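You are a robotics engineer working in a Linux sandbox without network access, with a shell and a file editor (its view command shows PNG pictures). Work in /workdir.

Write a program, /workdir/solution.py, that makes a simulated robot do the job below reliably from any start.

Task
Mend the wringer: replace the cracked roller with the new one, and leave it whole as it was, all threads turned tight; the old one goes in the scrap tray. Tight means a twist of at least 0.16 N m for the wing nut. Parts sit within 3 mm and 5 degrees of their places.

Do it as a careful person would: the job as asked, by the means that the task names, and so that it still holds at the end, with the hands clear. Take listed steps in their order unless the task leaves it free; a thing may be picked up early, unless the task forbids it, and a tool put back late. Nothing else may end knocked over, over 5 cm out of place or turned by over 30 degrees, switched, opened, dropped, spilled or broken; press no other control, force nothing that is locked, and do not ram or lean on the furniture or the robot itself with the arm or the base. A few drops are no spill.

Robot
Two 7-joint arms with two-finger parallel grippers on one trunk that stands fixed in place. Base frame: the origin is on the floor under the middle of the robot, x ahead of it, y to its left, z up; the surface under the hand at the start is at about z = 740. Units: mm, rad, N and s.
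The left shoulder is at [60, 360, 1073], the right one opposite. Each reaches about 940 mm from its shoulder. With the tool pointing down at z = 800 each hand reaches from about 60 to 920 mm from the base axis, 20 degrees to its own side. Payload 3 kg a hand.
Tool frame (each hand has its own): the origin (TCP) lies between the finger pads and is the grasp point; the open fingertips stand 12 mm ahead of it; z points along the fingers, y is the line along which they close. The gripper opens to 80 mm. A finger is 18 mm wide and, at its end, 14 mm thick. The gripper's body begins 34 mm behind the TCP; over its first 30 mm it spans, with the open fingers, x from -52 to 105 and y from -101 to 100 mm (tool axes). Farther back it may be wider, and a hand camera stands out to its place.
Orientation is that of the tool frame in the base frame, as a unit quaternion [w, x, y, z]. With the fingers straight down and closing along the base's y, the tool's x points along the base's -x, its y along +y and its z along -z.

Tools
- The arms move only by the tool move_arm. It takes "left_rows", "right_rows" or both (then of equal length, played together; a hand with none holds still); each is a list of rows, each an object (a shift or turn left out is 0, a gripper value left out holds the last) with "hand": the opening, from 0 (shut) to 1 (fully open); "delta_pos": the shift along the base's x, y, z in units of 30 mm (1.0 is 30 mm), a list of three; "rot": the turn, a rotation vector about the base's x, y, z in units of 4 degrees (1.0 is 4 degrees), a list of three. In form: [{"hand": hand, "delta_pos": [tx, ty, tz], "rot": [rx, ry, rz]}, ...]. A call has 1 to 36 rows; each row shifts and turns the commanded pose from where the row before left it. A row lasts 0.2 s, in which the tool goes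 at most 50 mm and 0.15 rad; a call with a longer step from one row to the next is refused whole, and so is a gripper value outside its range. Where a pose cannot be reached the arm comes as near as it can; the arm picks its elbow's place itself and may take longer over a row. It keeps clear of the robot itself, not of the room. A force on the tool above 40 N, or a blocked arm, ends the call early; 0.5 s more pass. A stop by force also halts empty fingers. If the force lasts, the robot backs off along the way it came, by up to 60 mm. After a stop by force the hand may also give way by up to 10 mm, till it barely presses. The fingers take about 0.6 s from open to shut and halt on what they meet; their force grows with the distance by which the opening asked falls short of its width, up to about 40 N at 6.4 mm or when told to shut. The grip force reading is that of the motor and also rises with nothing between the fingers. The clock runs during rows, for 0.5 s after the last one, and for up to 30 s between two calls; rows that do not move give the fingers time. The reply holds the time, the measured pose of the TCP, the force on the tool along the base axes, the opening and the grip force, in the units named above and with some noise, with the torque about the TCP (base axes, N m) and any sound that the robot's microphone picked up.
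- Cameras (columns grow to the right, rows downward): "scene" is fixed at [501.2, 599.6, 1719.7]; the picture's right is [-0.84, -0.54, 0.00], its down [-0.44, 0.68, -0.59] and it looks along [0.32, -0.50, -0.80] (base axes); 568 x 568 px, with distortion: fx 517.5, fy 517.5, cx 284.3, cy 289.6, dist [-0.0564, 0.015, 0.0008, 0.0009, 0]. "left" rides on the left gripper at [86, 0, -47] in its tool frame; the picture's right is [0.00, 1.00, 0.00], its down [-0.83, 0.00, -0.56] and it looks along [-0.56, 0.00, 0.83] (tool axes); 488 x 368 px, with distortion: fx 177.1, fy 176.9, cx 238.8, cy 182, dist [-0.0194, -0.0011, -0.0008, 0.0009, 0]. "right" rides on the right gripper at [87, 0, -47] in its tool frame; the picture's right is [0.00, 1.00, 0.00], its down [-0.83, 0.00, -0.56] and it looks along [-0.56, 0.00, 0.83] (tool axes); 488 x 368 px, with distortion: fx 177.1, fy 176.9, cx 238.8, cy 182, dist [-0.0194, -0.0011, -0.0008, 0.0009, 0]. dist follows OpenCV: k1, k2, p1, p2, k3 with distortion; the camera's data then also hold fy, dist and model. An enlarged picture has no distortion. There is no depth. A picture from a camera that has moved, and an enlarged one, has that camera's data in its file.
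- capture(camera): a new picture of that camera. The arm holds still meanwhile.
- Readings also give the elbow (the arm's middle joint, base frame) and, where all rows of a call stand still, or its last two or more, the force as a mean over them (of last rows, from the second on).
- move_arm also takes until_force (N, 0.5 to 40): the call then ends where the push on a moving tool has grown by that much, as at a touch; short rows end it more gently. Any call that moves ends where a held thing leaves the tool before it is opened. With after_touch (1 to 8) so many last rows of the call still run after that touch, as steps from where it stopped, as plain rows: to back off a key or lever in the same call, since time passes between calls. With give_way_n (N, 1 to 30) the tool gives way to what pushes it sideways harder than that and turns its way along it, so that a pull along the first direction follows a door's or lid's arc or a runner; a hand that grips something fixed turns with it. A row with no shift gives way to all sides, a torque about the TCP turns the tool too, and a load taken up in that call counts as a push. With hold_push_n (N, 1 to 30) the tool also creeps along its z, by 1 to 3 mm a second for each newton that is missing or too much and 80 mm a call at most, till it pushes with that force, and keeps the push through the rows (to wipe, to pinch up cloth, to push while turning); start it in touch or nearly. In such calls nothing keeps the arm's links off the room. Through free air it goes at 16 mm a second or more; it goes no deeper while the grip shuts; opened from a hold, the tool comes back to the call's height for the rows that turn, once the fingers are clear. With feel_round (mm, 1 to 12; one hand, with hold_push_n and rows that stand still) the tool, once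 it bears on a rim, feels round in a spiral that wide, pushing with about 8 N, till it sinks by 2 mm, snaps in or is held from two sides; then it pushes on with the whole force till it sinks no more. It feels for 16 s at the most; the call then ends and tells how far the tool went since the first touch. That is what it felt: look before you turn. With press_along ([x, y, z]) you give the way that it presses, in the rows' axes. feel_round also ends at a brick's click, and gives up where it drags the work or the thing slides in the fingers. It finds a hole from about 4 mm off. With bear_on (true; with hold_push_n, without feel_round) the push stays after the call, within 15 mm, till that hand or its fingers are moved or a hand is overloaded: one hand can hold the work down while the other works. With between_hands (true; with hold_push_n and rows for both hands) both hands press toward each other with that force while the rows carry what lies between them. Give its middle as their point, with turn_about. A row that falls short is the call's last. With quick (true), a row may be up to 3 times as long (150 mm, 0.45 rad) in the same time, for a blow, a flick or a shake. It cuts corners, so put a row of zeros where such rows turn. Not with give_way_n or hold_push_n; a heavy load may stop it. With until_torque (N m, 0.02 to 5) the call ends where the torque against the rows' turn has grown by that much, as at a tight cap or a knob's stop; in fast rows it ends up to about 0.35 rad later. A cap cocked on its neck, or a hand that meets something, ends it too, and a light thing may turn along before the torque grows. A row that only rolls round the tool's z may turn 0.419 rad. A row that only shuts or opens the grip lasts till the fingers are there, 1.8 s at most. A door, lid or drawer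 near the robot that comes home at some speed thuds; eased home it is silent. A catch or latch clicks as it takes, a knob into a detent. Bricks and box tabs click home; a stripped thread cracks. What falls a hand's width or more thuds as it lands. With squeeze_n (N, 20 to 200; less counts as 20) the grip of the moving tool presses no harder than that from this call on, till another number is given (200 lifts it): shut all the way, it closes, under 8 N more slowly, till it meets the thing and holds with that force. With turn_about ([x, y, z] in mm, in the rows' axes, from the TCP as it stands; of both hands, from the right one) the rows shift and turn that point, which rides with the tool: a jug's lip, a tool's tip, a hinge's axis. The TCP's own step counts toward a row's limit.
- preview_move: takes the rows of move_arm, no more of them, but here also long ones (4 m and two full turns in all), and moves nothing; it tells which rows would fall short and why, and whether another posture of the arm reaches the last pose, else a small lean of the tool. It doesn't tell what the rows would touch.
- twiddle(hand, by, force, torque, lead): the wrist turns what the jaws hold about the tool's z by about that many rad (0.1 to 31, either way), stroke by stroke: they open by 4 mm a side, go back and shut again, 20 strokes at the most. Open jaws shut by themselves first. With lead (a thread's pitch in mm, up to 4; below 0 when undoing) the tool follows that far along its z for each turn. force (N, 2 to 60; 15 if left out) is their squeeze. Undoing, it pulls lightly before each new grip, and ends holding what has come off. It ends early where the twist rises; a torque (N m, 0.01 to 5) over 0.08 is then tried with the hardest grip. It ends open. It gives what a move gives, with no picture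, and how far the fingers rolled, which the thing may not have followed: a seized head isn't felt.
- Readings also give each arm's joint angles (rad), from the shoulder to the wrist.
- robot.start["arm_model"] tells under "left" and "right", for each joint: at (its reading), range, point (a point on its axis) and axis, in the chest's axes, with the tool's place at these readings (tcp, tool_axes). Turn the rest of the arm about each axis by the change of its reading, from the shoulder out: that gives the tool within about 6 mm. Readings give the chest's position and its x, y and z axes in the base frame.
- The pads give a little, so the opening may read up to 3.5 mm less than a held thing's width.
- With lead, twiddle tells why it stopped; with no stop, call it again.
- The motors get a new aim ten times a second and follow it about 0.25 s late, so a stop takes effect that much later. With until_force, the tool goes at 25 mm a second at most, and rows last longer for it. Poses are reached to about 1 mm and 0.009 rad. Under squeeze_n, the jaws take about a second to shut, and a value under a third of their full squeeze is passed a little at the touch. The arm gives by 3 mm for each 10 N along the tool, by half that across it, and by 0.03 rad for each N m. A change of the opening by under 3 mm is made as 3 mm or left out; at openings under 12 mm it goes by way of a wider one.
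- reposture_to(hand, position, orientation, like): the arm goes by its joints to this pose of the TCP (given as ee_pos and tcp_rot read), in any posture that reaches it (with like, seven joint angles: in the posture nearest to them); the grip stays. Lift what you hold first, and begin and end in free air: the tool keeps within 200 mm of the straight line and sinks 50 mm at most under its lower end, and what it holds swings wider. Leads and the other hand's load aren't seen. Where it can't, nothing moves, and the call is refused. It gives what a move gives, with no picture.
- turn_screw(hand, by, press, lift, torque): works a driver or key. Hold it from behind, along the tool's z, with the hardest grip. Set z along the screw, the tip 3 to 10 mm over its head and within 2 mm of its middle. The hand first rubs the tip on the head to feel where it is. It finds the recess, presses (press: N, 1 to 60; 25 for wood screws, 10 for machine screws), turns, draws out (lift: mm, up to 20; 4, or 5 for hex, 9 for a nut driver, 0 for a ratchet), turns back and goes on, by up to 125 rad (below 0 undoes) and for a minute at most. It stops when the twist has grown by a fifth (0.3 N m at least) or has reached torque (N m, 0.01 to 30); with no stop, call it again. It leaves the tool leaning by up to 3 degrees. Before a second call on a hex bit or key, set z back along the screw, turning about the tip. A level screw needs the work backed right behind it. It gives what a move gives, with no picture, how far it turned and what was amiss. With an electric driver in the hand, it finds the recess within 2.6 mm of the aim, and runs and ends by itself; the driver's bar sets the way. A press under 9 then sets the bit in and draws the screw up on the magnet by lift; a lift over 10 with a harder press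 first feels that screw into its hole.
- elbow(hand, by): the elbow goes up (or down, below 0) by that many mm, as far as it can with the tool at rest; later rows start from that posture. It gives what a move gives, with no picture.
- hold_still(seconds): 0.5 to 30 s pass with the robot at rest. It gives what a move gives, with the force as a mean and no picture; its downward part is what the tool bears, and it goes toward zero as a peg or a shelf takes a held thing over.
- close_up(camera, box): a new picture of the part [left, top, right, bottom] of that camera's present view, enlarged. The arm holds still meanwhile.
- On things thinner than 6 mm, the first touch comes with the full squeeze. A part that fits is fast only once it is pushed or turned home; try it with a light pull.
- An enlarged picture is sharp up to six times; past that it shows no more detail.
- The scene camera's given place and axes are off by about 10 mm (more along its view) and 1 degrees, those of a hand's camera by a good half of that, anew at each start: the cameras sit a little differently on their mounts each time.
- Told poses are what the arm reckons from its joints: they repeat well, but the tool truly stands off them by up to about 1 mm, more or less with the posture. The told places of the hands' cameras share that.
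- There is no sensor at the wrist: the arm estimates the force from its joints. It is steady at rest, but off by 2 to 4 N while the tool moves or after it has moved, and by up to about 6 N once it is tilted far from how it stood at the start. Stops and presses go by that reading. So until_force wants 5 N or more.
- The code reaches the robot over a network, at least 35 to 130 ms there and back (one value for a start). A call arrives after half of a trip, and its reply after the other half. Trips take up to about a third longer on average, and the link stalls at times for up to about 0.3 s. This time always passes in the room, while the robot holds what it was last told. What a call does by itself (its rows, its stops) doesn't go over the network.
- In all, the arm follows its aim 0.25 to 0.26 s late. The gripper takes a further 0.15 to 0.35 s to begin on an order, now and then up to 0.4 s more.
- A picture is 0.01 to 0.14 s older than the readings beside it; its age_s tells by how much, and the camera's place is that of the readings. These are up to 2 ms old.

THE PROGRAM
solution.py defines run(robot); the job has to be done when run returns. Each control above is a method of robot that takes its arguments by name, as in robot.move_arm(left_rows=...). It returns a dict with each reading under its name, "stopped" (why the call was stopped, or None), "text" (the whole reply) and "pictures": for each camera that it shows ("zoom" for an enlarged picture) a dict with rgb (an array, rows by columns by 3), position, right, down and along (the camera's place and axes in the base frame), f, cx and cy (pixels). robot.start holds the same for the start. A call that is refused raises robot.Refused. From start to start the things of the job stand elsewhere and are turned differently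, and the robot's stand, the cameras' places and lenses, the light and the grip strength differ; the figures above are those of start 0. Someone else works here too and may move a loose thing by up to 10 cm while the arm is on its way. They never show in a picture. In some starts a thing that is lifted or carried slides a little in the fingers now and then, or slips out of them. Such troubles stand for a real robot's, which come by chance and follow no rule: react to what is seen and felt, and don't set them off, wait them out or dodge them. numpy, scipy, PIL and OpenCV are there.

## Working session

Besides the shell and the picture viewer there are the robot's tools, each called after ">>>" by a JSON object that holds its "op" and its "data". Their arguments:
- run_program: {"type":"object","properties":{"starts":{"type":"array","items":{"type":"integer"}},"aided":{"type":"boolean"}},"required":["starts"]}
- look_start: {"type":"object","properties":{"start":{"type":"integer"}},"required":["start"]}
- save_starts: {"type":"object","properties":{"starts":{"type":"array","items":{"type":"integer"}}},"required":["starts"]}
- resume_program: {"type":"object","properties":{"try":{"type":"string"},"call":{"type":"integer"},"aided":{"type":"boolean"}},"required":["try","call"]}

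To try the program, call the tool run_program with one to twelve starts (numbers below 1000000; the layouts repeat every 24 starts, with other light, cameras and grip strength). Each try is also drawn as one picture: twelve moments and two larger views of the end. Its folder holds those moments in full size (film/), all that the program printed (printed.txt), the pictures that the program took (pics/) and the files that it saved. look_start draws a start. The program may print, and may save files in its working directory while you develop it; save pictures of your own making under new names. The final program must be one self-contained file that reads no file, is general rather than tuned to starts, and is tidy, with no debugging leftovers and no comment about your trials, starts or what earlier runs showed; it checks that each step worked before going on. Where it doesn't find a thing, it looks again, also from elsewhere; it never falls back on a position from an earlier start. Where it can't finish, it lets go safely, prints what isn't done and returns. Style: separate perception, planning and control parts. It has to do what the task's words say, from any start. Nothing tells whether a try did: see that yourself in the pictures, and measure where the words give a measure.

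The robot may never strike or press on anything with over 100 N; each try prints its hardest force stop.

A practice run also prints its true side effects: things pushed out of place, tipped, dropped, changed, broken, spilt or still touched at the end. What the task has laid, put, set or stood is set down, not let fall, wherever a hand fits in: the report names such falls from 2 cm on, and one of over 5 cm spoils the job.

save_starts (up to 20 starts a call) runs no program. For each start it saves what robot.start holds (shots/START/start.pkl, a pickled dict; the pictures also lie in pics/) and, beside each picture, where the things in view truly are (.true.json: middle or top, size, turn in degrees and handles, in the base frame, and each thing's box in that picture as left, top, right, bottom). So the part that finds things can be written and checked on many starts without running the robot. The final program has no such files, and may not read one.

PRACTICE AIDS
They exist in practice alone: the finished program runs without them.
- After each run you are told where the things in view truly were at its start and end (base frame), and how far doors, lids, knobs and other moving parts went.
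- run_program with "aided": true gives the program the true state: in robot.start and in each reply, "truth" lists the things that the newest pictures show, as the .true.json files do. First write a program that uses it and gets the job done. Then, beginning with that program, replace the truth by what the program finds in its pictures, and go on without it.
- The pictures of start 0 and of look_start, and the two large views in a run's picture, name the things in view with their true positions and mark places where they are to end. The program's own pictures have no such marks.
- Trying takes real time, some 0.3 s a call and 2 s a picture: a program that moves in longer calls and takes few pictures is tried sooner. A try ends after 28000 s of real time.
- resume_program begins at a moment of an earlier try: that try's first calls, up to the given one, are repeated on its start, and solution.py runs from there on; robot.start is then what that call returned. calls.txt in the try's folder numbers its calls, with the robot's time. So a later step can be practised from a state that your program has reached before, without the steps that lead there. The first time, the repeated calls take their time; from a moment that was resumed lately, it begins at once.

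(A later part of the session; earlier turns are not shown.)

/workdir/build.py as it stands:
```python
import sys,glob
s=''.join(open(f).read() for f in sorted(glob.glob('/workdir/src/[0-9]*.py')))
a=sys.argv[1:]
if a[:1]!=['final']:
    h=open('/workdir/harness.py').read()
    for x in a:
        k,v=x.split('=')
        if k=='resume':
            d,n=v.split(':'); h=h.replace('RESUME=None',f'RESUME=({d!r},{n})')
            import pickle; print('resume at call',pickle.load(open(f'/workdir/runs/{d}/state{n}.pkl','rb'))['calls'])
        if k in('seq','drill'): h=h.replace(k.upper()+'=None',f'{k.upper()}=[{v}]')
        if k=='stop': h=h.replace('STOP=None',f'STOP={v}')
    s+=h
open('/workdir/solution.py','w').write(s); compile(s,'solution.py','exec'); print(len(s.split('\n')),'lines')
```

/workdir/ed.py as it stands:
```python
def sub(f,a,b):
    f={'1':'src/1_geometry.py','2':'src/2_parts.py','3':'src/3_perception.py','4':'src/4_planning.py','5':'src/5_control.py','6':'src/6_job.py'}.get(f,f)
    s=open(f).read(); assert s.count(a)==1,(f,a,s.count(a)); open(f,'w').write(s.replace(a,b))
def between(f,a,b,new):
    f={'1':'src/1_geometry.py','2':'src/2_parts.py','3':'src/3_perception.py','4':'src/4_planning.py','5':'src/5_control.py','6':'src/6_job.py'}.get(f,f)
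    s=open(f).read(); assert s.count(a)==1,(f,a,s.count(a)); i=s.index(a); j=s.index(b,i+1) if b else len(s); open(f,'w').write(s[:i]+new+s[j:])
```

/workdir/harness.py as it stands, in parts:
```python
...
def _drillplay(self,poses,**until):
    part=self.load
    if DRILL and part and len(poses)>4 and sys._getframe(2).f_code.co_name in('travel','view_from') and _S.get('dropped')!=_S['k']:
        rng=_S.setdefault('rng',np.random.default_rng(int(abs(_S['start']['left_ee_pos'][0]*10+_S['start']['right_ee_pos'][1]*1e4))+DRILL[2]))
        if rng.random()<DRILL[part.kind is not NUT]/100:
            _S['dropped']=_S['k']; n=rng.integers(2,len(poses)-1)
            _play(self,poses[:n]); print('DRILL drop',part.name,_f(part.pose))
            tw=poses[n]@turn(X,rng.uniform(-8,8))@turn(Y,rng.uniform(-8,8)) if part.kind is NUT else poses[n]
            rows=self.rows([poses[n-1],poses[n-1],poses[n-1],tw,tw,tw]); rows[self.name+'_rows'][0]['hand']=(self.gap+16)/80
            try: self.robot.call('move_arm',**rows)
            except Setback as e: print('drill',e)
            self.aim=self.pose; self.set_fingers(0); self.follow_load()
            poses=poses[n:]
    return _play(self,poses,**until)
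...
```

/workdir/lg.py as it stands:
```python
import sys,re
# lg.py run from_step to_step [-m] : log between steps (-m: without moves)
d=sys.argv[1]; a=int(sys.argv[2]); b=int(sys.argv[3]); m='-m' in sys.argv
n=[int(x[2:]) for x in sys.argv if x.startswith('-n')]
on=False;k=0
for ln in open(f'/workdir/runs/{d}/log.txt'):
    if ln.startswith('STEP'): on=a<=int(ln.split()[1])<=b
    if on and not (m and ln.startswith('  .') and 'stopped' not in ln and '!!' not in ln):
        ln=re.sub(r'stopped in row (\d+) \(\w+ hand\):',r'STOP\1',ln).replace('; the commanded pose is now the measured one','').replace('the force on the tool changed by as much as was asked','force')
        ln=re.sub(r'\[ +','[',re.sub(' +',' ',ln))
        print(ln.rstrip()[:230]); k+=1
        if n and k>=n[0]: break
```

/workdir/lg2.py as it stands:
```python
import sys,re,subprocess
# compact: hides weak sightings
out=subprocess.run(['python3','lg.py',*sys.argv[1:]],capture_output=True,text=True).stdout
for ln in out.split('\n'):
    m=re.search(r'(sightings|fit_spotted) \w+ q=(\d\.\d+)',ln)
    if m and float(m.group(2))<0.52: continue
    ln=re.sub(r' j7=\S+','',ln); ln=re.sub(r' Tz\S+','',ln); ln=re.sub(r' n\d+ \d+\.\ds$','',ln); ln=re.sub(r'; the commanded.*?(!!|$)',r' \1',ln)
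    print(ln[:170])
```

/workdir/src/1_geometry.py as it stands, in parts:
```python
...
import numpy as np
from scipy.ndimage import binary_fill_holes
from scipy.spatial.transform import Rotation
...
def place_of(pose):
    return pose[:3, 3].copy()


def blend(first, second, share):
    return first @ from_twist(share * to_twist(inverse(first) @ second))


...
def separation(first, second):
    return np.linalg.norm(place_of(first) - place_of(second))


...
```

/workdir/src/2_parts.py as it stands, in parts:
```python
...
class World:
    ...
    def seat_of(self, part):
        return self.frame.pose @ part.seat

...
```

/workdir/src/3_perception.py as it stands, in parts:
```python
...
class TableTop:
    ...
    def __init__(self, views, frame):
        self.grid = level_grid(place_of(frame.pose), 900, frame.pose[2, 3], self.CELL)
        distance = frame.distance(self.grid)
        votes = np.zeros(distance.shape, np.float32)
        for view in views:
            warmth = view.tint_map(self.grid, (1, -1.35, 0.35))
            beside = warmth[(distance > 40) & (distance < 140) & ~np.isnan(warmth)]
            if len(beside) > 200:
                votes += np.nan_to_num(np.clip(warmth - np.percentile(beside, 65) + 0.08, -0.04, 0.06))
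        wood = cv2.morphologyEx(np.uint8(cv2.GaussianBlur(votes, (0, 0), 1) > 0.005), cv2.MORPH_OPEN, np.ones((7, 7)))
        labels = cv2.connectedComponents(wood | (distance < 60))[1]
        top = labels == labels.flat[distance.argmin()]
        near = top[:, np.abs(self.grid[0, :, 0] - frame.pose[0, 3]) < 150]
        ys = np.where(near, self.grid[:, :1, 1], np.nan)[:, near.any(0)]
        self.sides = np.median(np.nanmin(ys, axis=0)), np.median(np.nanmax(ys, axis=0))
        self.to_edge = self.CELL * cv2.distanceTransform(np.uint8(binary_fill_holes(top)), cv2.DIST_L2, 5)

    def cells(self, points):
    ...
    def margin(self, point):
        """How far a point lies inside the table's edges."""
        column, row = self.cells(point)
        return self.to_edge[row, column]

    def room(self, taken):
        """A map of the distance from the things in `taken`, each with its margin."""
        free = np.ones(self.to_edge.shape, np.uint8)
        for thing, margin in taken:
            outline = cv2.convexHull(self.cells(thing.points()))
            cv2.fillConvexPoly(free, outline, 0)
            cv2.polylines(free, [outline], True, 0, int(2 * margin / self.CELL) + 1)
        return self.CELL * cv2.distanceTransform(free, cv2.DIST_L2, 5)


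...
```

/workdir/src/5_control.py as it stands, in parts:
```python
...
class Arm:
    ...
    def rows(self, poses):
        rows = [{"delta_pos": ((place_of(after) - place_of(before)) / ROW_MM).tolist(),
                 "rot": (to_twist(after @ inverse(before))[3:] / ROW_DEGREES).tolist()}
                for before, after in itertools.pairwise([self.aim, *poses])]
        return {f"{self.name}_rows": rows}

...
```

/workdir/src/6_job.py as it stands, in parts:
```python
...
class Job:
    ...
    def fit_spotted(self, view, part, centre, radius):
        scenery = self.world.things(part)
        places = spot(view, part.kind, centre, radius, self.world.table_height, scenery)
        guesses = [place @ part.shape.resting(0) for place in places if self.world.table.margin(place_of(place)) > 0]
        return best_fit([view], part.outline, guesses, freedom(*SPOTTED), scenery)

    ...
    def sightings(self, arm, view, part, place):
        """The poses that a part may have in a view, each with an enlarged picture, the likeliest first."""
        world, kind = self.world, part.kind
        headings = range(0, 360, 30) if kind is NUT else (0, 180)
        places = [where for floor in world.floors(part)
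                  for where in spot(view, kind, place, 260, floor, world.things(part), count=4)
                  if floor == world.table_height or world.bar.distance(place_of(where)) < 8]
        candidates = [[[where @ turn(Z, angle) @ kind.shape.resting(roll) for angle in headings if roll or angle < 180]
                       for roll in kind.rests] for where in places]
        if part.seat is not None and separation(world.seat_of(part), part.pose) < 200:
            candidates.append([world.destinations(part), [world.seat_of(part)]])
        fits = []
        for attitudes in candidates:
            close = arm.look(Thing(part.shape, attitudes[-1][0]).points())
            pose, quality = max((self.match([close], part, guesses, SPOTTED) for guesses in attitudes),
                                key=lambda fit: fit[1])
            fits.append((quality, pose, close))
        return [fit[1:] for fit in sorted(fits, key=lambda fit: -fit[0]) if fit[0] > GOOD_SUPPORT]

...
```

View /workdir/v/a.png

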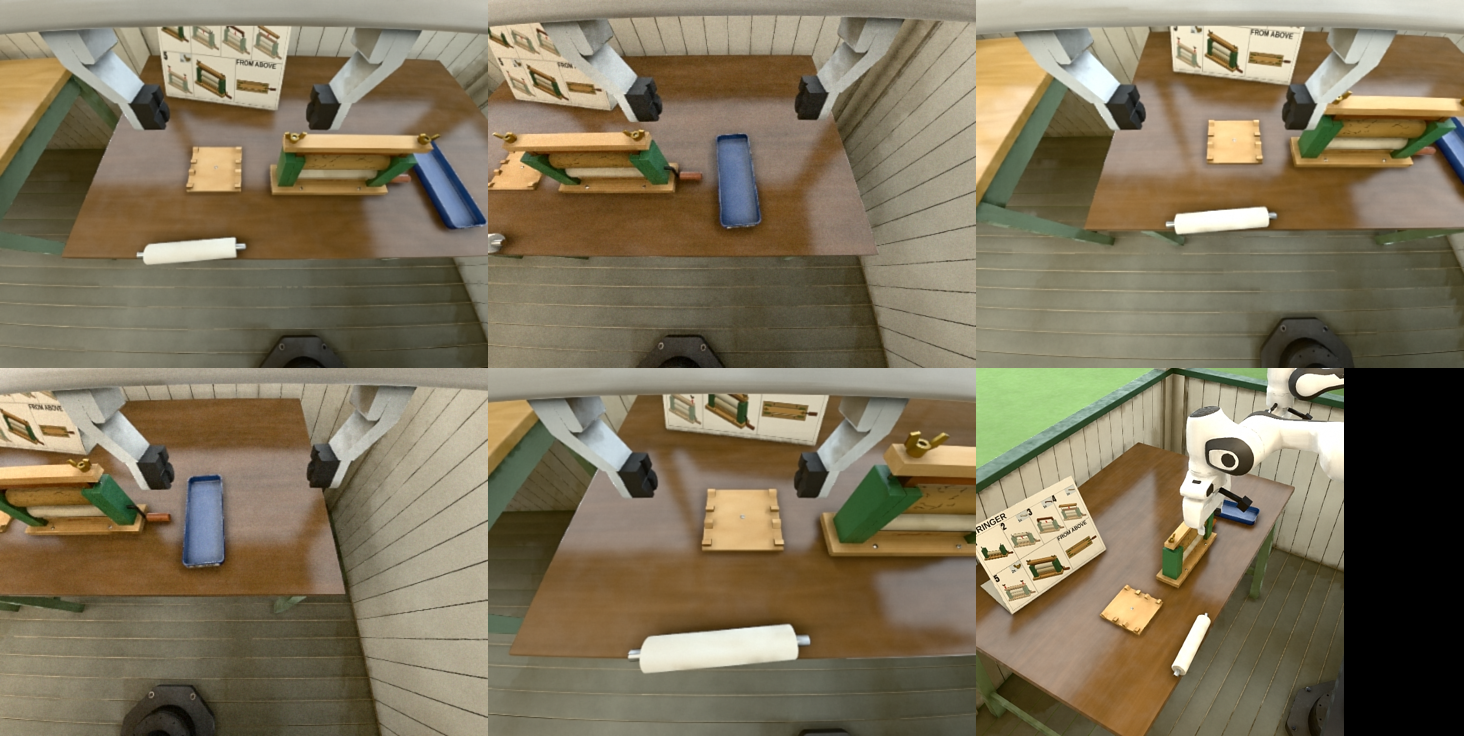

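```bash
cd /workdir; python3 - <<'E'
from ed import *
sub('3','''        self.to_edge = self.CELL * cv2.distanceTransform(np.uint8(binary_fill_holes(top)), cv2.DIST_L2, 5)
''','''        top = binary_fill_holes(top)
        self.to_edge = self.CELL * (distance_transform_edt(top) - distance_transform_edt(~top))
''')
sub('3','''        return self.CELL * cv2.distanceTransform(free, cv2.DIST_L2, 5)''','''        return self.CELL * distance_transform_edt(free)''')
sub('3','''"""How far a point lies inside the table's edges."""''','''"""How far a point lies inside the table's edges; negative outside."""''')
sub('1','from scipy.ndimage import binary_fill_holes','from scipy.ndimage import binary_fill_holes, distance_transform_edt')
sub('6','''self.world.table.margin(place_of(place)) > 0]''','''self.world.table.margin(place_of(place)) > -80]''')
sub('6','''        if part.seat is not None and separation(world.seat_of(part), part.pose) < 200:''','''        if part.seat is not None and part.pose is not None and separation(world.seat_of(part), part.pose) < 200:''')
E
for d in runs/01[5-9]* runs/02[0-2]*; do [ -f $d/log.txt ] && grep -H "Setback\|Stopped" $d/log.txt | cut -c1-190; done; python3 lg2.py 025_start27 2 2 | sed -n 12,50p
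```

```text
runs/015_start1/log.txt:Setback (put the cracked roller in the scrap tray): the left hand fell short.
runs/015_start1/log.txt:Setback (put the cracked roller in the scrap tray): the left hand fell short.
runs/015_start1/log.txt:Setback (put the cracked roller in the scrap tray): the left hand fell short.
runs/015_start1/log.txt:Setback (put the cracked roller in the scrap tray): the left hand fell short.
runs/015_start1/log.txt:Setback (put the cracked roller in the scrap tray): the left hand fell short.
runs/015_start1/log.txt:Setback (put the cracked roller in the scrap tray): the left hand fell short.
runs/015_start1/log.txt:Stopped: could not put the cracked roller in the scrap tray. Not done: put the cracked roller in the scrap tray; fit the new roller; fit the bearing yoke; fit the pre
runs/015_start26/log.txt:Setback (take off the right wing nut): the right wing nut slipped out of the fingers.
runs/015_start26/log.txt:Setback (fit the bearing yoke): the bearing yoke does not sit in its place.
runs/015_start26/log.txt:Setback (fit the bearing yoke): the bearing yoke does not sit in its place.
runs/015_start26/log.txt:Setback (fit the bearing yoke): the bearing yoke does not sit in its place.
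runs/015_start26/log.txt:Setback (fit the bearing yoke): the bearing yoke does not sit in its place.
runs/015_start26/log.txt:Setback (fit the bearing yoke): the bearing yoke does not sit in its place.
runs/015_start26/log.txt:Stopped: no hand can take the left wing nut. Not done: screw on the left wing nut; screw on the right wing nut; tighten the left wing nut; tighten the right wing nut
runs/020_start1/log.txt:Setback (take off the right wing nut): the right hand fell short.
runs/020_start1/log.txt:Setback (backing off): the right hand fell short.
runs/020_start1/log.txt:Setback (tighten the left wing nut): the left wing nut is not tight yet.
runs/020_start1/log.txt:Setback (tighten the left wing nut): the left wing nut is not tight yet.
runs/020_start1/log.txt:Setback (tighten the left wing nut): the left wing nut is not tight yet.
runs/020_start1/log.txt:Setback (tighten the left wing nut): the left wing nut is not tight yet.
runs/020_start1/log.txt:Setback (tighten the left wing nut): the left wing nut is not tight yet.
runs/020_start1/log.txt:Setback (tighten the left wing nut): the left wing nut is not tight yet.
runs/020_start1/log.txt:Stopped: could not tighten the left wing nut. Not done: tighten the left wing nut; tighten the right wing nut; tighten the left wing nut; check the work.
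runs/020_start27/log.txt:Setback (put the cracked roller in the scrap tray): stopped in row 13 (right hand): the arm was blocked (forearm on something outside); the commanded pose is now the
runs/020_start27/log.txt:Setback (put the cracked roller in the scrap tray): stopped in row 13 (right hand): the arm was blocked; the commanded pose is now the measured one.
runs/020_start27/log.txt:Setback (put the cracked roller in the scrap tray): stopped in row 9 (right hand): the arm was blocked (forearm on something outside); the commanded pose is now the 
runs/020_start27/log.txt:Setback (put the cracked roller in the scrap tray): stopped in row 9 (right hand): the arm was blocked (forearm on something outside); the commanded pose is now the 
runs/020_start27/log.txt:Setback (put the cracked roller in the scrap tray): stopped in row 9 (right hand): the arm was blocked (forearm on something outside); the commanded pose is now the 
runs/020_start27/log.txt:Setback (put the cracked roller in the scrap tray): stopped in row 9 (right hand): the arm was blocked (forearm on something outside); the commanded pose is now the 
runs/020_start27/log.txt:Stopped: could not put the cracked roller in the scrap tray. Not done: put the cracked roller in the scrap tray; fit the new roller; fit the bearing yoke; fit the pr
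runs/021_start27/log.txt:Stopped: the new roller is nowhere in sight. Not done: fit the new roller; fit the bearing yoke; fit the pressure bar; screw on the left wing nut; screw on the right
runs/021_start34/log.txt:Setback (take off the pressure bar): the pressure bar slipped out of the fingers.
runs/021_start34/log.txt:Setback (screw on the left wing nut): the left wing nut slipped out of the fingers.
runs/021_start45/log.txt:Setback (fit the new roller): stopped in row 10 (left hand): the force on the tool passed its limit at 40 N (the readings are from after the stop); the commanded pos
runs/021_start45/log.txt:Setback (fit the new roller): the new roller does not sit in its place.
runs/021_start45/log.txt:Setback (screw on the right wing nut): the right hand fell short.
runs/022_start24/log.txt:Setback (screw on the left wing nut): the thread of the left wing nut did not catch.
runs/022_start25/log.txt:Setback (screw on the left wing nut): the left wing nut slipped out of the fingers.
runs/022_start30/log.txt:Setback (tighten the right wing nut): the right wing nut is not seen on its stud.
runs/022_start32/log.txt:Setback (put the cracked roller in the scrap tray): the cracked roller came down on the tray's rim.
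runs/022_start32/log.txt:Setback (put the cracked roller in the scrap tray): the cracked roller came down on the tray's rim.
runs/022_start32/log.txt:Setback (put the cracked roller in the scrap tray): the cracked roller came down on the tray's rim.
runs/022_start32/log.txt:Setback (put the cracked roller in the scrap tray): the cracked roller came down on the tray's rim.
runs/022_start32/log.txt:Setback (put the cracked roller in the scrap tray): the cracked roller came down on the tray's rim.
runs/022_start32/log.txt:Setback (put the cracked roller in the scrap tray): the cracked roller came down on the tray's rim.
runs/022_start32/log.txt:Stopped: could not put the cracked roller in the scrap tray. Not done: put the cracked roller in the scrap tray; fit the new roller; fit the bearing yoke; fit the pr
runs/022_start33/log.txt:Setback (put the cracked roller in the scrap tray): stopped in row 11 (right hand): the held thing left the tool; the commanded pose is now the measured one.
runs/022_start33/log.txt:Setback (backing off): the cracked roller slipped out of the fingers.
runs/022_start41/log.txt:Setback (fit the new roller): stopped in row 4 (right hand): the held thing left the tool; the commanded pose is now the measured one.
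runs/022_start41/log.txt:Setback (backing off): the new roller slipped out of the fingers.
runs/022_start41/log.txt:Setback (screw on the left wing nut): the left wing nut slipped out of the fingers.
DRILL drop left wing nut [622.6 376.5 774.4|12.1 p0.1 r62.3]
 .145 t252 l n6 [621.6 374.4 779.5] y-72.9 F[0.3 1. 0. ] g56.7
 .146 t254 l n1 [621.6 374.4 779.5] y-72.9 F[-0.3 0.9 0.3] g0.0
Setback (screw on the left wing nut): the left wing nut slipped out of the fingers.
 .147 t256 l n1 [621.6 374.4 779.5] y-72.9 F[-0.3 1.1 0.2] g54.3
 .148 t257 l n5 [618.2 371.8 824.7] y-72.9 F[0.1 1.2 0.9] g54.3
 .150 t261 l n14 [560.1 373.4 969.3] y-0.2 F[0.6 1.1 0. ] g54.3
 fit45 sightings nut q=0.83 [619.6 383.4 747.8|9.9 p16.0 r74.0] from [607.3 382.3 749.4|60.0 p0.0 r90.0]
 fit46 sightings nut q=0.65 [621.6 383.2 743.9|11.4 p24.3 r53.1] from [607.3 382.3 748.1|60.0 p0.0 r58.0]
 .155 t271 l n13 [614.5 388.2 843.2] y-70.4 F[-0.3 -0.8 0.7] g54.3
 fit50 verify nut q=0.84 [618.9 383.0 749.1|10.7 p20.1 r69.8] from [619.6 383.4 747.8|9.9 p16.0 r74.0]
 .157 t279 l n1 [614.4 388.2 843.4] y-70.2 F[-0.3 -0.8 0.8] g63.3
 .158 t285 l n27 [623.2 357.5 822.5] y100.7 F[0.4 0.7 1.1] g63.3
 fit51 confirm nut q=0.95 [618.0 384.5 748.8|10.5 p18.6 r71.4] from [618.9 383.0 749.7|10.7 p20.1 r69.8]
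 .160 t286 l n4 [621.3 369.4 786. ] y100.7 F[0.6 1. 2.8] g63.3
 .161 t289 l n10 [619.7 378. 754.2] y100.7 F[0.4 1.2 1.5] g63.3 STOP10 force 
 .162 t290 l n2 [618.6 378. 754.4] y100.7 F[1. 1.2 1. ] g63.3
 .163 t293 l n1 [619.1 377.6 754.3] y100.7 F[0.5 1.7 3.8] g39.6
 .164 t295 l n7 [618.3 377.6 779. ] y100.7 F[0.4 1.5 -0.2] g39.6
 fit52 inspect_grip nut q=0.94 [617.3 384.2 774.5|11.1 p18.9 r71.1] from [617.7 384.0 774.2|10.6 p20.1 r69.9]
 .166 t310 l n36 [614.6 444.3 793. ] y-118.5 F[1.1 1.9 0.7] g39.6
 .167 t312 l n5 [614.7 449.8 794.1] y-137.1 F[0.9 2.1 0.9] g39.6
 fit53 inspect_grip nut q=0.98 [616.1 450.2 785.6|150.2 p8.6 r24.5] from [616.2 450.2 785.9|150.2 p7.6 r24.3]
 .169 t313 l n2 [614.5 449.6 793.9] y-137.5 F[0.7 2.6 0.5] g39.6
 .170 t316 l n11 [614.5 449.6 755.1] y-137.6 F[0.8 1.3 3.4] g19.8 STOP11 the held thing left the tool
Setback (screw on the left wing nut): STOP11 the held thing left the tool.
 .171 t318 l n4 [614.7 449.3 784.9] y-137.6 F[1.5 3.9 -0.5] g16.2
 .172 t326 l n4 [615.3 448. 793.1] y-137.6 F[1.4 4.1 -0.7] g16.2
 fit54 inspect_grip nut q=0.83 [616.6 448.6 788.2|125.3 p-2.4 r15.0] from [616.8 448.9 784.8|149.8 p8.2 r23.3]
 .174 t328 l n6 [616.5 449.3 789.2] y-113.3 F[1.3 1.8 0.7] g16.2
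 .175 t330 l n10 [616.6 448.4 759.2] y-113.3 F[1.8 2.8 2.7] g16.2 STOP9 force 
 .176 t331 l n2 [616.8 449.4 760.1] y-113.3 F[2.1 2.4 2.2] g16.2
 .177 t332 l n1 [616.9 449.2 760.3] y-113.3 F[1.6 2.4 3.2] g28.2
 .178 t334 l n6 [607.6 401.8 811.4] y-113.5 F[1.7 2.1 0.8] g28.2
 .180 t339 l n22 [555.1 445.2 969.1] y0.0 F[1. 0.5 -0.8] g28.2
 fit61 sightings nut q=0.95 [615.1 451.6 748.9|89.0 p0.5 r-0.5] from [614.2 451.5 751.4|60.0 p0.0 r0.0]
 fit63 sightings nut q=0.53 [616.9 451.8 745.5|91.7 p5.2 r54.8] from [614.2 451.5 748.1|60.0 p0.0 r58.0]
 .187 t354 l n13 [610. 457.4 846.1] y-69.8 F[0.3 1.1 1.7] g28.2
 fit67 verify nut q=0.97 [613.5 451.3 752.4|89.1 p0.6 r-0.1] from [615.1 451.6 748.9|89.0 p0.5 r-0.5]
```

```bash
cd /workdir; python3 - <<'E'
from ed import *
sub('harness.py',"rows=self.rows([poses[n-1],poses[n-1],poses[n-1],tw,tw,tw])","rows=self.rows([poses[n-1],poses[n-1],poses[n-1],blend(poses[n-1],tw,.34),blend(poses[n-1],tw,.67),tw])")
E
python3 build.py drill=0,40,1 stop=9
```

```text
1998 lines
```

>>> {"op": "run_program", "data": {"starts": [24,25,26,27,28,29,30,31,32,33], "aided": true}}

```text
start 24: the program ran to its end; ended at 747 s after 484 calls; force stops 0; side effects: none; picture: runs/026_start24/film.png
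truly, at the start (base frame, mm): new roller middle [678.0, 302.0, 766.0], turned -142.0 degrees; bearing yoke middle [770.0, 0.0, 875.0], turned -90.0 degrees; pressure bar middle [770.0, 0.0, 906.0], turned -90.0 degrees; wing nut middle [770.0, 134.0, 926.0], turned -90.0 degrees; wing nut middle [770.0, -134.0, 926.0], turned -90.0 degrees; cracked roller middle [770.0, 0.0, 844.0], turned -90.0 degrees; scrap top [835.0, -327.0, 744.0], turned 9.0 degrees
truly, at the end (base frame, mm): new roller middle [771.0, -1.0, 844.0], turned 90.0 degrees; bearing yoke middle [769.0, 0.0, 875.0], turned -90.0 degrees; pressure bar middle [893.0, -134.0, 748.0], turned -126.0 degrees; wing nut middle [674.0, 482.0, 751.0], turned -165.0 degrees; wing nut middle [662.0, -213.0, 751.0], turned 0.0 degrees; cracked roller middle [835.0, -325.0, 766.0], turned 9.0 degrees; scrap top [835.0, -327.0, 744.0], turned 9.0 degrees; scrap tray middle [835.0, -327.0, 752.0], turned 9.0 degrees
truly, parts that move: wringer crank turns from 0 (shut) to 360 (open) degrees: 0 at the start, -0.5 to 0.1 on the way, -0.5 at the end
solution.py:1897: RuntimeWarning: invalid value encountered in arcsin
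  def _f(p): return f"[{p[0,3]:.1f} {p[1,3]:.1f} {p[2,3]:.1f}|{heading(p):.1f} p{np.degrees(np.arcsin(p[2,0])):.1f} r{np.degrees(np.arcsin(p[2,1])):.1f}]"
DRILL drop cracked roller [845.6 -386.2 842.9|-176.2 p-3.6 r0.5]
Setback (put the cracked roller in the scrap tray): the cracked roller slipped out of the fingers.
DRILL drop bearing yoke [795.2 518.9 943.5|149.9 p-0.2 r-0.0]
Setback (fit the bearing yoke): the bearing yoke slipped out of the fingers.
DRILL drop pressure bar [781.3 -124.2 945.2|70.5 p0.4 r-0.1]
Setback (fit the pressure bar): the pressure bar slipped out of the fingers.
Setback (fit the pressure bar): no hand can take the pressure bar as it lies.
Setback (fit the pressure bar): no hand can take the pressure bar as it lies.
Setback (fit the pressure bar): no hand can take the pressure bar as it lies.
Setback (fit the pressure bar): no hand can take the pressure bar as it lies.
Setback (fit the pressure bar): no hand can take the pressure bar as it lies.
Setback (fit the pressure bar): no hand can take the pressure bar as it lies.
Setback (fit the pressure bar): no hand can take the pressure bar as it lies.
Setback (fit the pressure bar): no hand can take the pressure bar as it lies.
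Setback (fit the pressure bar): no hand can take the pressure bar as it lies.
Stopped: could not fit the pressure bar. Not done: fit the pressure bar; screw on the left wing nut; screw on the right wing nut; tighten the left wing nut; tighten the right wing nut; tighten the lef

start 25: the program ran to its end; ended at 762 s after 474 calls; force stops 0; side effects: wr roller on the floor; picture: runs/026_start25/film.png
truly, at the start (base frame, mm): new roller middle [595.0, 209.0, 762.0], turned 73.0 degrees; bearing yoke middle [720.0, 0.0, 875.0], turned -90.0 degrees; pressure bar middle [720.0, 0.0, 906.0], turned -90.0 degrees; wing nut middle [720.0, 134.0, 926.0], turned -90.0 degrees; wing nut middle [720.0, -134.0, 926.0], turned -90.0 degrees; cracked roller middle [720.0, 0.0, 844.0], turned -90.0 degrees; scrap top [790.0, -268.0, 744.0], turned 19.0 degrees
truly, at the end (base frame, mm): new roller middle [280.0, -87.0, 51.0], turned -28.0 degrees; bearing yoke middle [567.0, -119.0, 763.0], turned -90.0 degrees; pressure bar middle [783.0, -476.0, 748.0], turned -150.0 degrees; wing nut middle [628.0, 517.0, 751.0], turned -135.0 degrees; wing nut middle [603.0, -438.0, 751.0], turned -75.0 degrees; cracked roller middle [786.0, -268.0, 766.0], turned -162.0 degrees; scrap top [787.0, -270.0, 744.0], turned 19.0 degrees; scrap tray middle [787.0, -270.0, 752.0], turned 19.0 degrees
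truly, parts that move: wringer crank turns from 0 (shut) to 360 (open) degrees: 0 at the start, -0.1 to 0 on the way, -0.1 at the end
DRILL drop cracked roller [746.7 -258.3 958.7|48.7 p0.0 r0.1]
Setback (put the cracked roller in the scrap tray): the cracked roller slipped out of the fingers.
DRILL drop new roller [670.8 85.4 959.5|83.5 p0.2 r0.2]
Setback (fit the new roller): the new roller slipped out of the fingers.
Setback (fit the new roller): the new roller is stuck.
Setback (fit the new roller): no hand can take the new roller as it lies.
Stopped: the new roller is nowhere in sight. Not done: fit the new roller; fit the bearing yoke; fit the pressure bar; screw on the left wing nut; screw on the right wing nut; tighten the left wing nu

start 26: the program ran to its end; ended at 945 s after 585 calls; force stops 0; side effects: none; picture: runs/026_start26/film.png
truly, at the start (base frame, mm): new roller middle [576.0, 403.0, 762.0], turned -85.0 degrees; bearing yoke middle [770.0, 50.0, 875.0], turned -90.0 degrees; pressure bar middle [770.0, 50.0, 906.0], turned -90.0 degrees; wing nut middle [770.0, 184.0, 926.0], turned -90.0 degrees; wing nut middle [770.0, -84.0, 926.0], turned -90.0 degrees; cracked roller middle [770.0, 50.0, 844.0], turned -90.0 degrees; scrap top [773.0, -282.0, 744.0], turned 5.0 degrees
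truly, at the end (base frame, mm): new roller middle [771.0, 50.0, 844.0], turned -90.0 degrees; bearing yoke middle [769.0, 51.0, 875.0], turned 90.0 degrees; pressure bar middle [660.0, 35.0, 748.0], turned -90.0 degrees; wing nut middle [748.0, 496.0, 751.0], turned -180.0 degrees; wing nut middle [793.0, -462.0, 751.0], turned -16.0 degrees; cracked roller middle [773.0, -280.0, 766.0], turned -175.0 degrees; scrap top [773.0, -282.0, 744.0], turned 5.0 degrees; scrap tray middle [773.0, -282.0, 752.0], turned 5.0 degrees
truly, parts that move: wringer crank turns from 0 (shut) to 360 (open) degrees: 0 at the start, -0.2 to 0 on the way, -0.1 at the end
solution.py:1897: RuntimeWarning: invalid value encountered in arcsin
  def _f(p): return f"[{p[0,3]:.1f} {p[1,3]:.1f} {p[2,3]:.1f}|{heading(p):.1f} p{np.degrees(np.arcsin(p[2,0])):.1f} r{np.degrees(np.arcsin(p[2,1])):.1f}]"
DRILL drop pressure bar [660.3 35.0 924.2|89.9 p0.1 r-0.1]
Setback (take off the pressure bar): the pressure bar slipped out of the fingers.
DRILL drop bearing yoke [712.3 259.7 965.6|89.7 p-0.2 r-0.2]
Setback (take off the bearing yoke): the bearing yoke slipped out of the fingers.
DRILL drop cracked roller [728.4 -420.4 960.3|9.8 p-0.1 r-1.1]
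Setback (put the cracked roller in the scrap tray): the cracked roller slipped out of the fingers.
DRILL drop new roller [587.4 384.0 959.2|94.3 p0.3 r-0.7]
Setback (fit the new roller): the new roller slipped out of the fingers.
Setback (fit the bearing yoke): the bearing yoke slipped out of the fingers.
DRILL drop bearing yoke [770.1 50.2 966.5|89.6 p0.3 r-0.3]
Setback (fit the bearing yoke): the bearing yoke slipped out of the fingers.
Setback (fit the bearing yoke): the bearing yoke is stuck.
Setback (fit the bearing yoke): the bearing yoke is stuck.
Setback (fit the bearing yoke): the bearing yoke is stuck.
Setback (fit the bearing yoke): the bearing yoke is stuck.
Setback (fit the bearing yoke): the bearing yoke is stuck.
Setback (fit the bearing yoke): the bearing yoke is stuck.
Setback (fit the bearing yoke): the bearing yoke is stuck.
Setback (fit the bearing yoke): the bearing yoke is stuck.
Stopped: could not fit the bearing yoke. Not done: fit the bearing yoke; fit the pressure bar; screw on the left wing nut; screw on the right wing nut; tighten the left wing nut; tighten the right win

start 27: the program ran to its end; ended at 970 s after 518 calls; force stops 0; side effects: wr bar was dropped, not set down; wr yoke was dropped, not set down; picture: runs/026_start27/film.png
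truly, at the start (base frame, mm): new roller middle [701.0, 194.0, 762.0], turned 10.0 degrees; bearing yoke middle [720.0, 0.0, 875.0], turned -90.0 degrees; pressure bar middle [720.0, 0.0, 906.0], turned -90.0 degrees; wing nut middle [720.0, 134.0, 926.0], turned -90.0 degrees; wing nut middle [720.0, -134.0, 926.0], turned -90.0 degrees; cracked roller middle [720.0, 0.0, 844.0], turned -90.0 degrees; scrap top [860.0, -235.0, 744.0], turned 30.0 degrees
truly, at the end (base frame, mm): new roller middle [721.0, 0.0, 844.0], turned -90.0 degrees; bearing yoke middle [720.0, 0.0, 874.0], turned -90.0 degrees; pressure bar middle [720.0, 0.0, 905.0], turned -90.0 degrees; wing nut middle [615.0, 423.0, 751.0], turned -150.0 degrees; wing nut middle [603.0, -354.0, 751.0], turned -75.0 degrees; cracked roller middle [860.0, -225.0, 766.0], turned 31.0 degrees; scrap top [860.0, -234.0, 744.0], turned 30.0 degrees; wringer crank middle [720.0, -18.0, 797.0], turned to -0.2 degrees (shut 0.0, open 360.0); scrap tray middle [860.0, -234.0, 752.0], turned 30.0 degrees
truly, parts that move: wringer crank turns from 0 (shut) to 360 (open) degrees: 0 at the start, -0.2 to 0 on the way, -0.2 at the end
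solution.py:1897: RuntimeWarning: invalid value encountered in arcsin
  def _f(p): return f"[{p[0,3]:.1f} {p[1,3]:.1f} {p[2,3]:.1f}|{heading(p):.1f} p{np.degrees(np.arcsin(p[2,0])):.1f} r{np.degrees(np.arcsin(p[2,1])):.1f}]"
DRILL drop pressure bar [736.2 -487.4 934.7|30.0 p-0.0 r0.1]
Setback (take off the pressure bar): the pressure bar slipped out of the fingers.
DRILL drop bearing yoke [761.4 260.7 965.4|131.2 p0.1 r-0.3]
Setback (take off the bearing yoke): the bearing yoke slipped out of the fingers.
DRILL drop cracked roller [842.3 -387.5 955.9|146.1 p5.5 r-0.1]
Setback (put the cracked roller in the scrap tray): the cracked roller slipped out of the fingers.
DRILL drop bearing yoke [659.2 72.4 963.6|103.7 p0.7 r27.6]
Setback (fit the bearing yoke): the bearing yoke slipped out of the fingers.
Setback (fit the bearing yoke): the fingers missed the bearing yoke.
Setback (fit the bearing yoke): the fingers met something beside the bearing yoke.
The wringer is mended.

start 28: the program ran to its end; ended at 641 s after 363 calls; force stops 0; side effects: none; picture: runs/026_start28/film.png
truly, at the start (base frame, mm): new roller middle [848.0, 334.0, 770.0], turned -13.0 degrees; bearing yoke middle [770.0, 0.0, 875.0], turned -90.0 degrees; pressure bar middle [770.0, 0.0, 906.0], turned -90.0 degrees; wing nut middle [770.0, 134.0, 926.0], turned -90.0 degrees; wing nut middle [770.0, -134.0, 926.0], turned -90.0 degrees; cracked roller middle [770.0, 0.0, 844.0], turned -90.0 degrees; scrap top [894.0, -289.0, 744.0], turned 2.0 degrees
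truly, at the end (base frame, mm): new roller middle [771.0, -1.0, 844.0], turned 90.0 degrees; bearing yoke middle [770.0, -1.0, 875.0], turned -90.0 degrees; pressure bar middle [770.0, 1.0, 906.0], turned -90.0 degrees; wing nut middle [663.0, 448.0, 751.0], turned 150.0 degrees; wing nut middle [674.0, -405.0, 751.0], turned -15.0 degrees; cracked roller middle [894.0, -285.0, 766.0], turned 3.0 degrees; scrap top [894.0, -289.0, 744.0], turned 2.0 degrees; wringer crank middle [770.0, -18.0, 797.0], turned to -0.1 degrees (shut 0.0, open 360.0); scrap tray middle [894.0, -289.0, 752.0], turned 2.0 degrees
truly, parts that move: wringer crank turns from 0 (shut) to 360 (open) degrees: 0 at the start, -0.2 to 0 on the way, -0.1 at the end
solution.py:1897: RuntimeWarning: invalid value encountered in arcsin
  def _f(p): return f"[{p[0,3]:.1f} {p[1,3]:.1f} {p[2,3]:.1f}|{heading(p):.1f} p{np.degrees(np.arcsin(p[2,0])):.1f} r{np.degrees(np.arcsin(p[2,1])):.1f}]"
DRILL drop bearing yoke [768.9 -1.6 965.2|89.9 p-0.1 r-0.0]
Setback (take off the bearing yoke): the bearing yoke slipped out of the fingers.
DRILL drop bearing yoke [769.6 -0.9 944.2|89.9 p-0.3 r-0.1]
Setback (fit the bearing yoke): the bearing yoke slipped out of the fingers.
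The wringer is mended.

start 29: the program ran to its end; ended at 711 s after 395 calls; force stops 0; side effects: none; picture: runs/026_start29/film.png
truly, at the start (base frame, mm): new roller middle [820.0, 344.0, 770.0], turned -23.0 degrees; bearing yoke middle [720.0, 50.0, 875.0], turned -90.0 degrees; pressure bar middle [720.0, 50.0, 906.0], turned -90.0 degrees; wing nut middle [720.0, 184.0, 926.0], turned -90.0 degrees; wing nut middle [720.0, -84.0, 926.0], turned -90.0 degrees; cracked roller middle [720.0, 50.0, 844.0], turned -90.0 degrees; scrap top [781.0, -323.0, 744.0], turned 6.0 degrees
truly, at the end (base frame, mm): new roller middle [719.0, 49.0, 844.0], turned -90.0 degrees; bearing yoke middle [720.0, 49.0, 875.0], turned -90.0 degrees; pressure bar middle [720.0, 50.0, 906.0], turned -90.0 degrees; wing nut middle [615.0, 491.0, 751.0], turned -150.0 degrees; wing nut middle [615.0, -168.0, 751.0], turned 0.0 degrees; cracked roller middle [782.0, -317.0, 766.0], turned -174.0 degrees; scrap top [782.0, -322.0, 744.0], turned 6.0 degrees; wringer crank middle [720.0, 32.0, 797.0], turned to -1.1 degrees (shut 0.0, open 360.0); scrap tray middle [782.0, -322.0, 752.0], turned 6.0 degrees
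truly, parts that move: wringer crank turns from 0 (shut) to 360 (open) degrees: 0 at the start, -1.1 to 0 on the way, -1.1 at the end
DRILL drop bearing yoke [687.0 114.9 965.2|89.8 p0.0 r0.0]
Setback (take off the bearing yoke): the bearing yoke slipped out of the fingers.
DRILL drop cracked roller [737.0 -493.4 939.6|7.0 p-0.1 r-0.4]
Setback (put the cracked roller in the scrap tray): the cracked roller slipped out of the fingers.
The wringer is mended.

start 30: the program ran to its end; ended at 636 s after 444 calls; force stops 0; side effects: wr old on the floor; wr nut1 on the floor; picture: runs/026_start30/film.png
truly, at the start (base frame, mm): new roller middle [737.0, 338.0, 770.0], turned 8.0 degrees; bearing yoke middle [770.0, 50.0, 875.0], turned -90.0 degrees; pressure bar middle [770.0, 50.0, 906.0], turned -90.0 degrees; wing nut middle [770.0, 184.0, 926.0], turned -90.0 degrees; wing nut middle [770.0, -84.0, 926.0], turned -90.0 degrees; cracked roller middle [770.0, 50.0, 844.0], turned -90.0 degrees; scrap top [815.0, -291.0, 744.0], turned -5.0 degrees
truly, at the end (base frame, mm): new roller middle [737.0, 338.0, 770.0], turned 8.0 degrees; bearing yoke middle [616.0, 12.0, 763.0], turned -90.0 degrees; pressure bar middle [795.0, 564.0, 748.0], turned -30.0 degrees; wing nut middle [710.0, 515.0, 751.0], turned -135.0 degrees; wing nut middle [410.0, -421.0, 9.0], turned 97.0 degrees; cracked roller middle [718.0, -681.0, 22.0], turned 148.0 degrees; scrap top [814.0, -290.0, 744.0], turned -5.0 degrees; scrap tray middle [814.0, -290.0, 752.0], turned -5.0 degrees
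truly, parts that move: wringer crank turns from 0 (shut) to 360 (open) degrees: 0 at the start, -0.3 to 0 on the way, -0.3 at the end
Setback (take off the right wing nut): the right wing nut slipped out of the fingers.
DRILL drop cracked roller [817.5 -355.9 832.3|170.2 p0.5 r-0.2]
Setback (put the cracked roller in the scrap tray): the cracked roller slipped out of the fingers.
Setback (put the cracked roller in the scrap tray): no hand can take the cracked roller as it lies.
Stopped: the cracked roller is nowhere in sight. Not done: put the cracked roller in the scrap tray; fit the new roller; fit the bearing yoke; fit the pressure bar; screw on the left wing nut; screw o

start 31: the program ran to its end; ended at 750 s after 484 calls; force stops 0; side effects: wr roller on the floor; picture: runs/026_start31/film.png
truly, at the start (base frame, mm): new roller middle [635.0, 178.0, 762.0], turned 161.0 degrees; bearing yoke middle [720.0, -50.0, 875.0], turned -90.0 degrees; pressure bar middle [720.0, -50.0, 906.0], turned -90.0 degrees; wing nut middle [720.0, 84.0, 926.0], turned -90.0 degrees; wing nut middle [720.0, -184.0, 926.0], turned -90.0 degrees; cracked roller middle [720.0, -50.0, 844.0], turned -90.0 degrees; scrap top [833.0, -382.0, 744.0], turned 14.0 degrees
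truly, at the end (base frame, mm): new roller middle [147.0, 822.0, 22.0], turned -19.0 degrees; bearing yoke middle [604.0, -442.0, 763.0], turned -90.0 degrees; pressure bar middle [761.0, -587.0, 748.0], turned -165.0 degrees; wing nut middle [615.0, 372.0, 751.0], turned -150.0 degrees; wing nut middle [613.0, -262.0, 751.0], turned 0.0 degrees; cracked roller middle [836.0, -385.0, 766.0], turned -167.0 degrees; scrap tray middle [834.0, -382.0, 752.0], turned 14.0 degrees
truly, parts that move: wringer crank turns from 0 (shut) to 360 (open) degrees: 0 at the start, -0.1 to 0 on the way, -0.1 at the end
DRILL drop new roller [657.8 109.5 958.9|139.7 p-0.0 r-1.6]
Setback (fit the new roller): the new roller slipped out of the fingers.
Setback (fit the new roller): the new roller is stuck.
Setback (fit the new roller): the fingers missed the new roller.
Setback (fit the new roller): the fingers missed the new roller.
Setback (fit the new roller): the fingers missed the new roller.
Setback (fit the new roller): the left hand fell short.
Setback (fit the new roller): the left hand fell short.
Setback (backing off): the left hand fell short.
Setback (fit the new roller): the left hand fell short.
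Setback (backing off): the left hand fell short.
Setback (fit the new roller): the left hand fell short.
Setback (backing off): the left hand fell short.
Setback (fit the new roller): the left hand fell short.
Setback (backing off): the left hand fell short.
Stopped: could not fit the new roller. Not done: fit the new roller; fit the bearing yoke; fit the pressure bar; screw on the left wing nut; screw on the right wing nut; tighten the left wing nut; tig

start 32: the program ran to its end; ended at 1219 s after 579 calls; force stops 0; side effects: none; picture: runs/026_start32/film.png
truly, at the start (base frame, mm): new roller middle [838.0, 200.0, 762.0], turned 1.0 degrees; bearing yoke middle [720.0, 0.0, 875.0], turned -90.0 degrees; pressure bar middle [720.0, 0.0, 906.0], turned -90.0 degrees; wing nut middle [720.0, 134.0, 926.0], turned -90.0 degrees; wing nut middle [720.0, -134.0, 926.0], turned -90.0 degrees; cracked roller middle [720.0, 0.0, 844.0], turned -90.0 degrees; scrap top [689.0, -325.0, 744.0], turned 11.0 degrees; wringer crank middle [720.0, -18.0, 797.0], turned to 0.0 degrees (shut 0.0, open 360.0)
truly, at the end (base frame, mm): new roller middle [720.0, -1.0, 844.0], turned 90.0 degrees; bearing yoke middle [568.0, 149.0, 753.0], turned 91.0 degrees; pressure bar middle [768.0, 404.0, 763.0], turned 80.0 degrees; wing nut middle [675.0, 459.0, 751.0], turned -149.0 degrees; wing nut middle [783.0, -512.0, 751.0], turned -92.0 degrees; cracked roller middle [690.0, -324.0, 766.0], turned -169.0 degrees; scrap top [689.0, -325.0, 744.0], turned 11.0 degrees; scrap tray middle [689.0, -325.0, 752.0], turned 11.0 degrees
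truly, parts that move: wringer crank turns from 0 (shut) to 360 (open) degrees: 0 at the start, -0.1 to 0 on the way, -0.1 at the end
solution.py:1897: RuntimeWarning: invalid value encountered in arcsin
  def _f(p): return f"[{p[0,3]:.1f} {p[1,3]:.1f} {p[2,3]:.1f}|{heading(p):.1f} p{np.degrees(np.arcsin(p[2,0])):.1f} r{np.degrees(np.arcsin(p[2,1])):.1f}]"
DRILL drop pressure bar [757.3 373.3 937.9|143.6 p0.0 r0.1]
Setback (take off the pressure bar): the pressure bar slipped out of the fingers.
DRILL drop bearing yoke [666.2 111.3 965.3|90.2 p-0.2 r0.3]
Setback (take off the bearing yoke): the bearing yoke slipped out of the fingers.
DRILL drop cracked roller [645.6 -496.5 911.3|10.6 p2.5 r-0.3]
Setback (put the cracked roller in the scrap tray): the cracked roller slipped out of the fingers.
Setback (fit the new roller): stopped in row 7 (left hand): the held thing left the tool; the commanded pose is now the measured one.
Setback (backing off): the new roller slipped out of the fingers.
Setback (fit the new roller): the fingers met something beside the new roller.
Setback (fit the new roller): the new roller does not go in.
DRILL drop bearing yoke [699.1 -511.0 856.9|30.2 p0.2 r89.8]
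Setback (fit the bearing yoke): the bearing yoke slipped out of the fingers.
Setback (fit the bearing yoke): the fingers met something beside the bearing yoke.
Setback (fit the bearing yoke): the fingers met something beside the bearing yoke.
Setback (fit the bearing yoke): the fingers met something beside the bearing yoke.
Setback (fit the bearing yoke): the fingers met something beside the bearing yoke.
Setback (fit the bearing yoke): the fingers met something beside the bearing yoke.
Setback (fit the bearing yoke): the fingers met something beside the bearing yoke.
Setback (fit the bearing yoke): the fingers met something beside the bearing yoke.
Setback (fit the bearing yoke): the fingers met something beside the bearing yoke.
Setback (fit the bearing yoke): the fingers met something beside the bearing yoke.
Stopped: could not fit the bearing yoke. Not done: fit the bearing yoke; fit the pressure bar; screw on the left wing nut; screw on the right wing nut; tighten the left wing nut; tighten the right win

start 33: the program ran to its end; ended at 516 s after 299 calls; force stops 9, the hardest at 51 N; side effects: none; picture: runs/026_start33/film.png
truly, at the start (base frame, mm): new roller middle [711.0, 282.0, 770.0], turned 21.0 degrees; bearing yoke middle [720.0, -50.0, 875.0], turned -90.0 degrees; pressure bar middle [720.0, -50.0, 906.0], turned -90.0 degrees; wing nut middle [720.0, 84.0, 926.0], turned -90.0 degrees; wing nut middle [720.0, -184.0, 926.0], turned -90.0 degrees; cracked roller middle [720.0, -50.0, 844.0], turned -90.0 degrees; scrap top [837.0, -385.0, 744.0], turned -1.0 degrees; wringer crank middle [720.0, -68.0, 797.0], turned to 0.0 degrees (shut 0.0, open 360.0)
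truly, at the end (base frame, mm): new roller middle [711.0, 282.0, 770.0], turned 21.0 degrees; bearing yoke middle [720.0, -50.0, 875.0], turned -90.0 degrees; pressure bar middle [720.0, -50.0, 906.0], turned -90.0 degrees; wing nut middle [625.0, 402.0, 751.0], turned -180.0 degrees; wing nut middle [720.0, -184.0, 933.0], turned 129.0 degrees; cracked roller middle [720.0, -50.0, 844.0], turned -90.0 degrees; scrap top [837.0, -385.0, 744.0], turned -1.0 degrees; scrap tray middle [837.0, -385.0, 752.0], turned -1.0 degrees
truly, parts that move: wringer crank turns from 0 (shut) to 360 (open) degrees: 0 at the start, 0 to 0 on the way, 0 at the end
Setback (take off the right wing nut): the right wing nut slipped out of the fingers.
Setback (take off the right wing nut): stopped in row 6 (right hand): the force on the tool passed its limit at 46 N (the readings are from after the stop); the commanded pose is now the measured one.
Setback (take off the right wing nut): stopped in row 6 (right hand): the force on the tool passed its limit at 46 N (the readings are from after the stop); the commanded pose is now the measured one.
Setback (take off the right wing nut): stopped in row 6 (right hand): the force on the tool passed its limit at 50 N (the readings are from after the stop); the commanded pose is now the measured one.
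Setback (take off the right wing nut): stopped in row 5 (right hand): the force on the tool passed its limit at 40 N (the readings are from after the stop); the commanded pose is now the measured one.
Setback (take off the right wing nut): stopped in row 5 (right hand): the force on the tool passed its limit at 40 N (the readings are from after the stop); the commanded pose is now the measured one.
Setback (take off the right wing nut): stopped in row 6 (right hand): the force on the tool passed its limit at 48 N (the readings are from after the stop); the commanded pose is now the measured one.
Setback (take off the right wing nut): stopped in row 6 (right hand): the force on the tool passed its limit at 48 N (the readings are from after the stop); the commanded pose is now the measured one.
Setback (take off the right wing nut): stopped in row 6 (right hand): the force on the tool passed its limit at 51 N (the readings are from after the stop); the commanded pose is now the measured one.
Setback (take off the right wing nut): stopped in row 6 (right hand): the force on the tool passed its limit at 48 N (the readings are from after the stop); the commanded pose is now the measured one.
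Stopped: could not take off the right wing nut. Not done: take off the right wing nut; take off the pressure bar; take off the bearing yoke; put the cracked roller in the scrap tray; fit the new rolle
```

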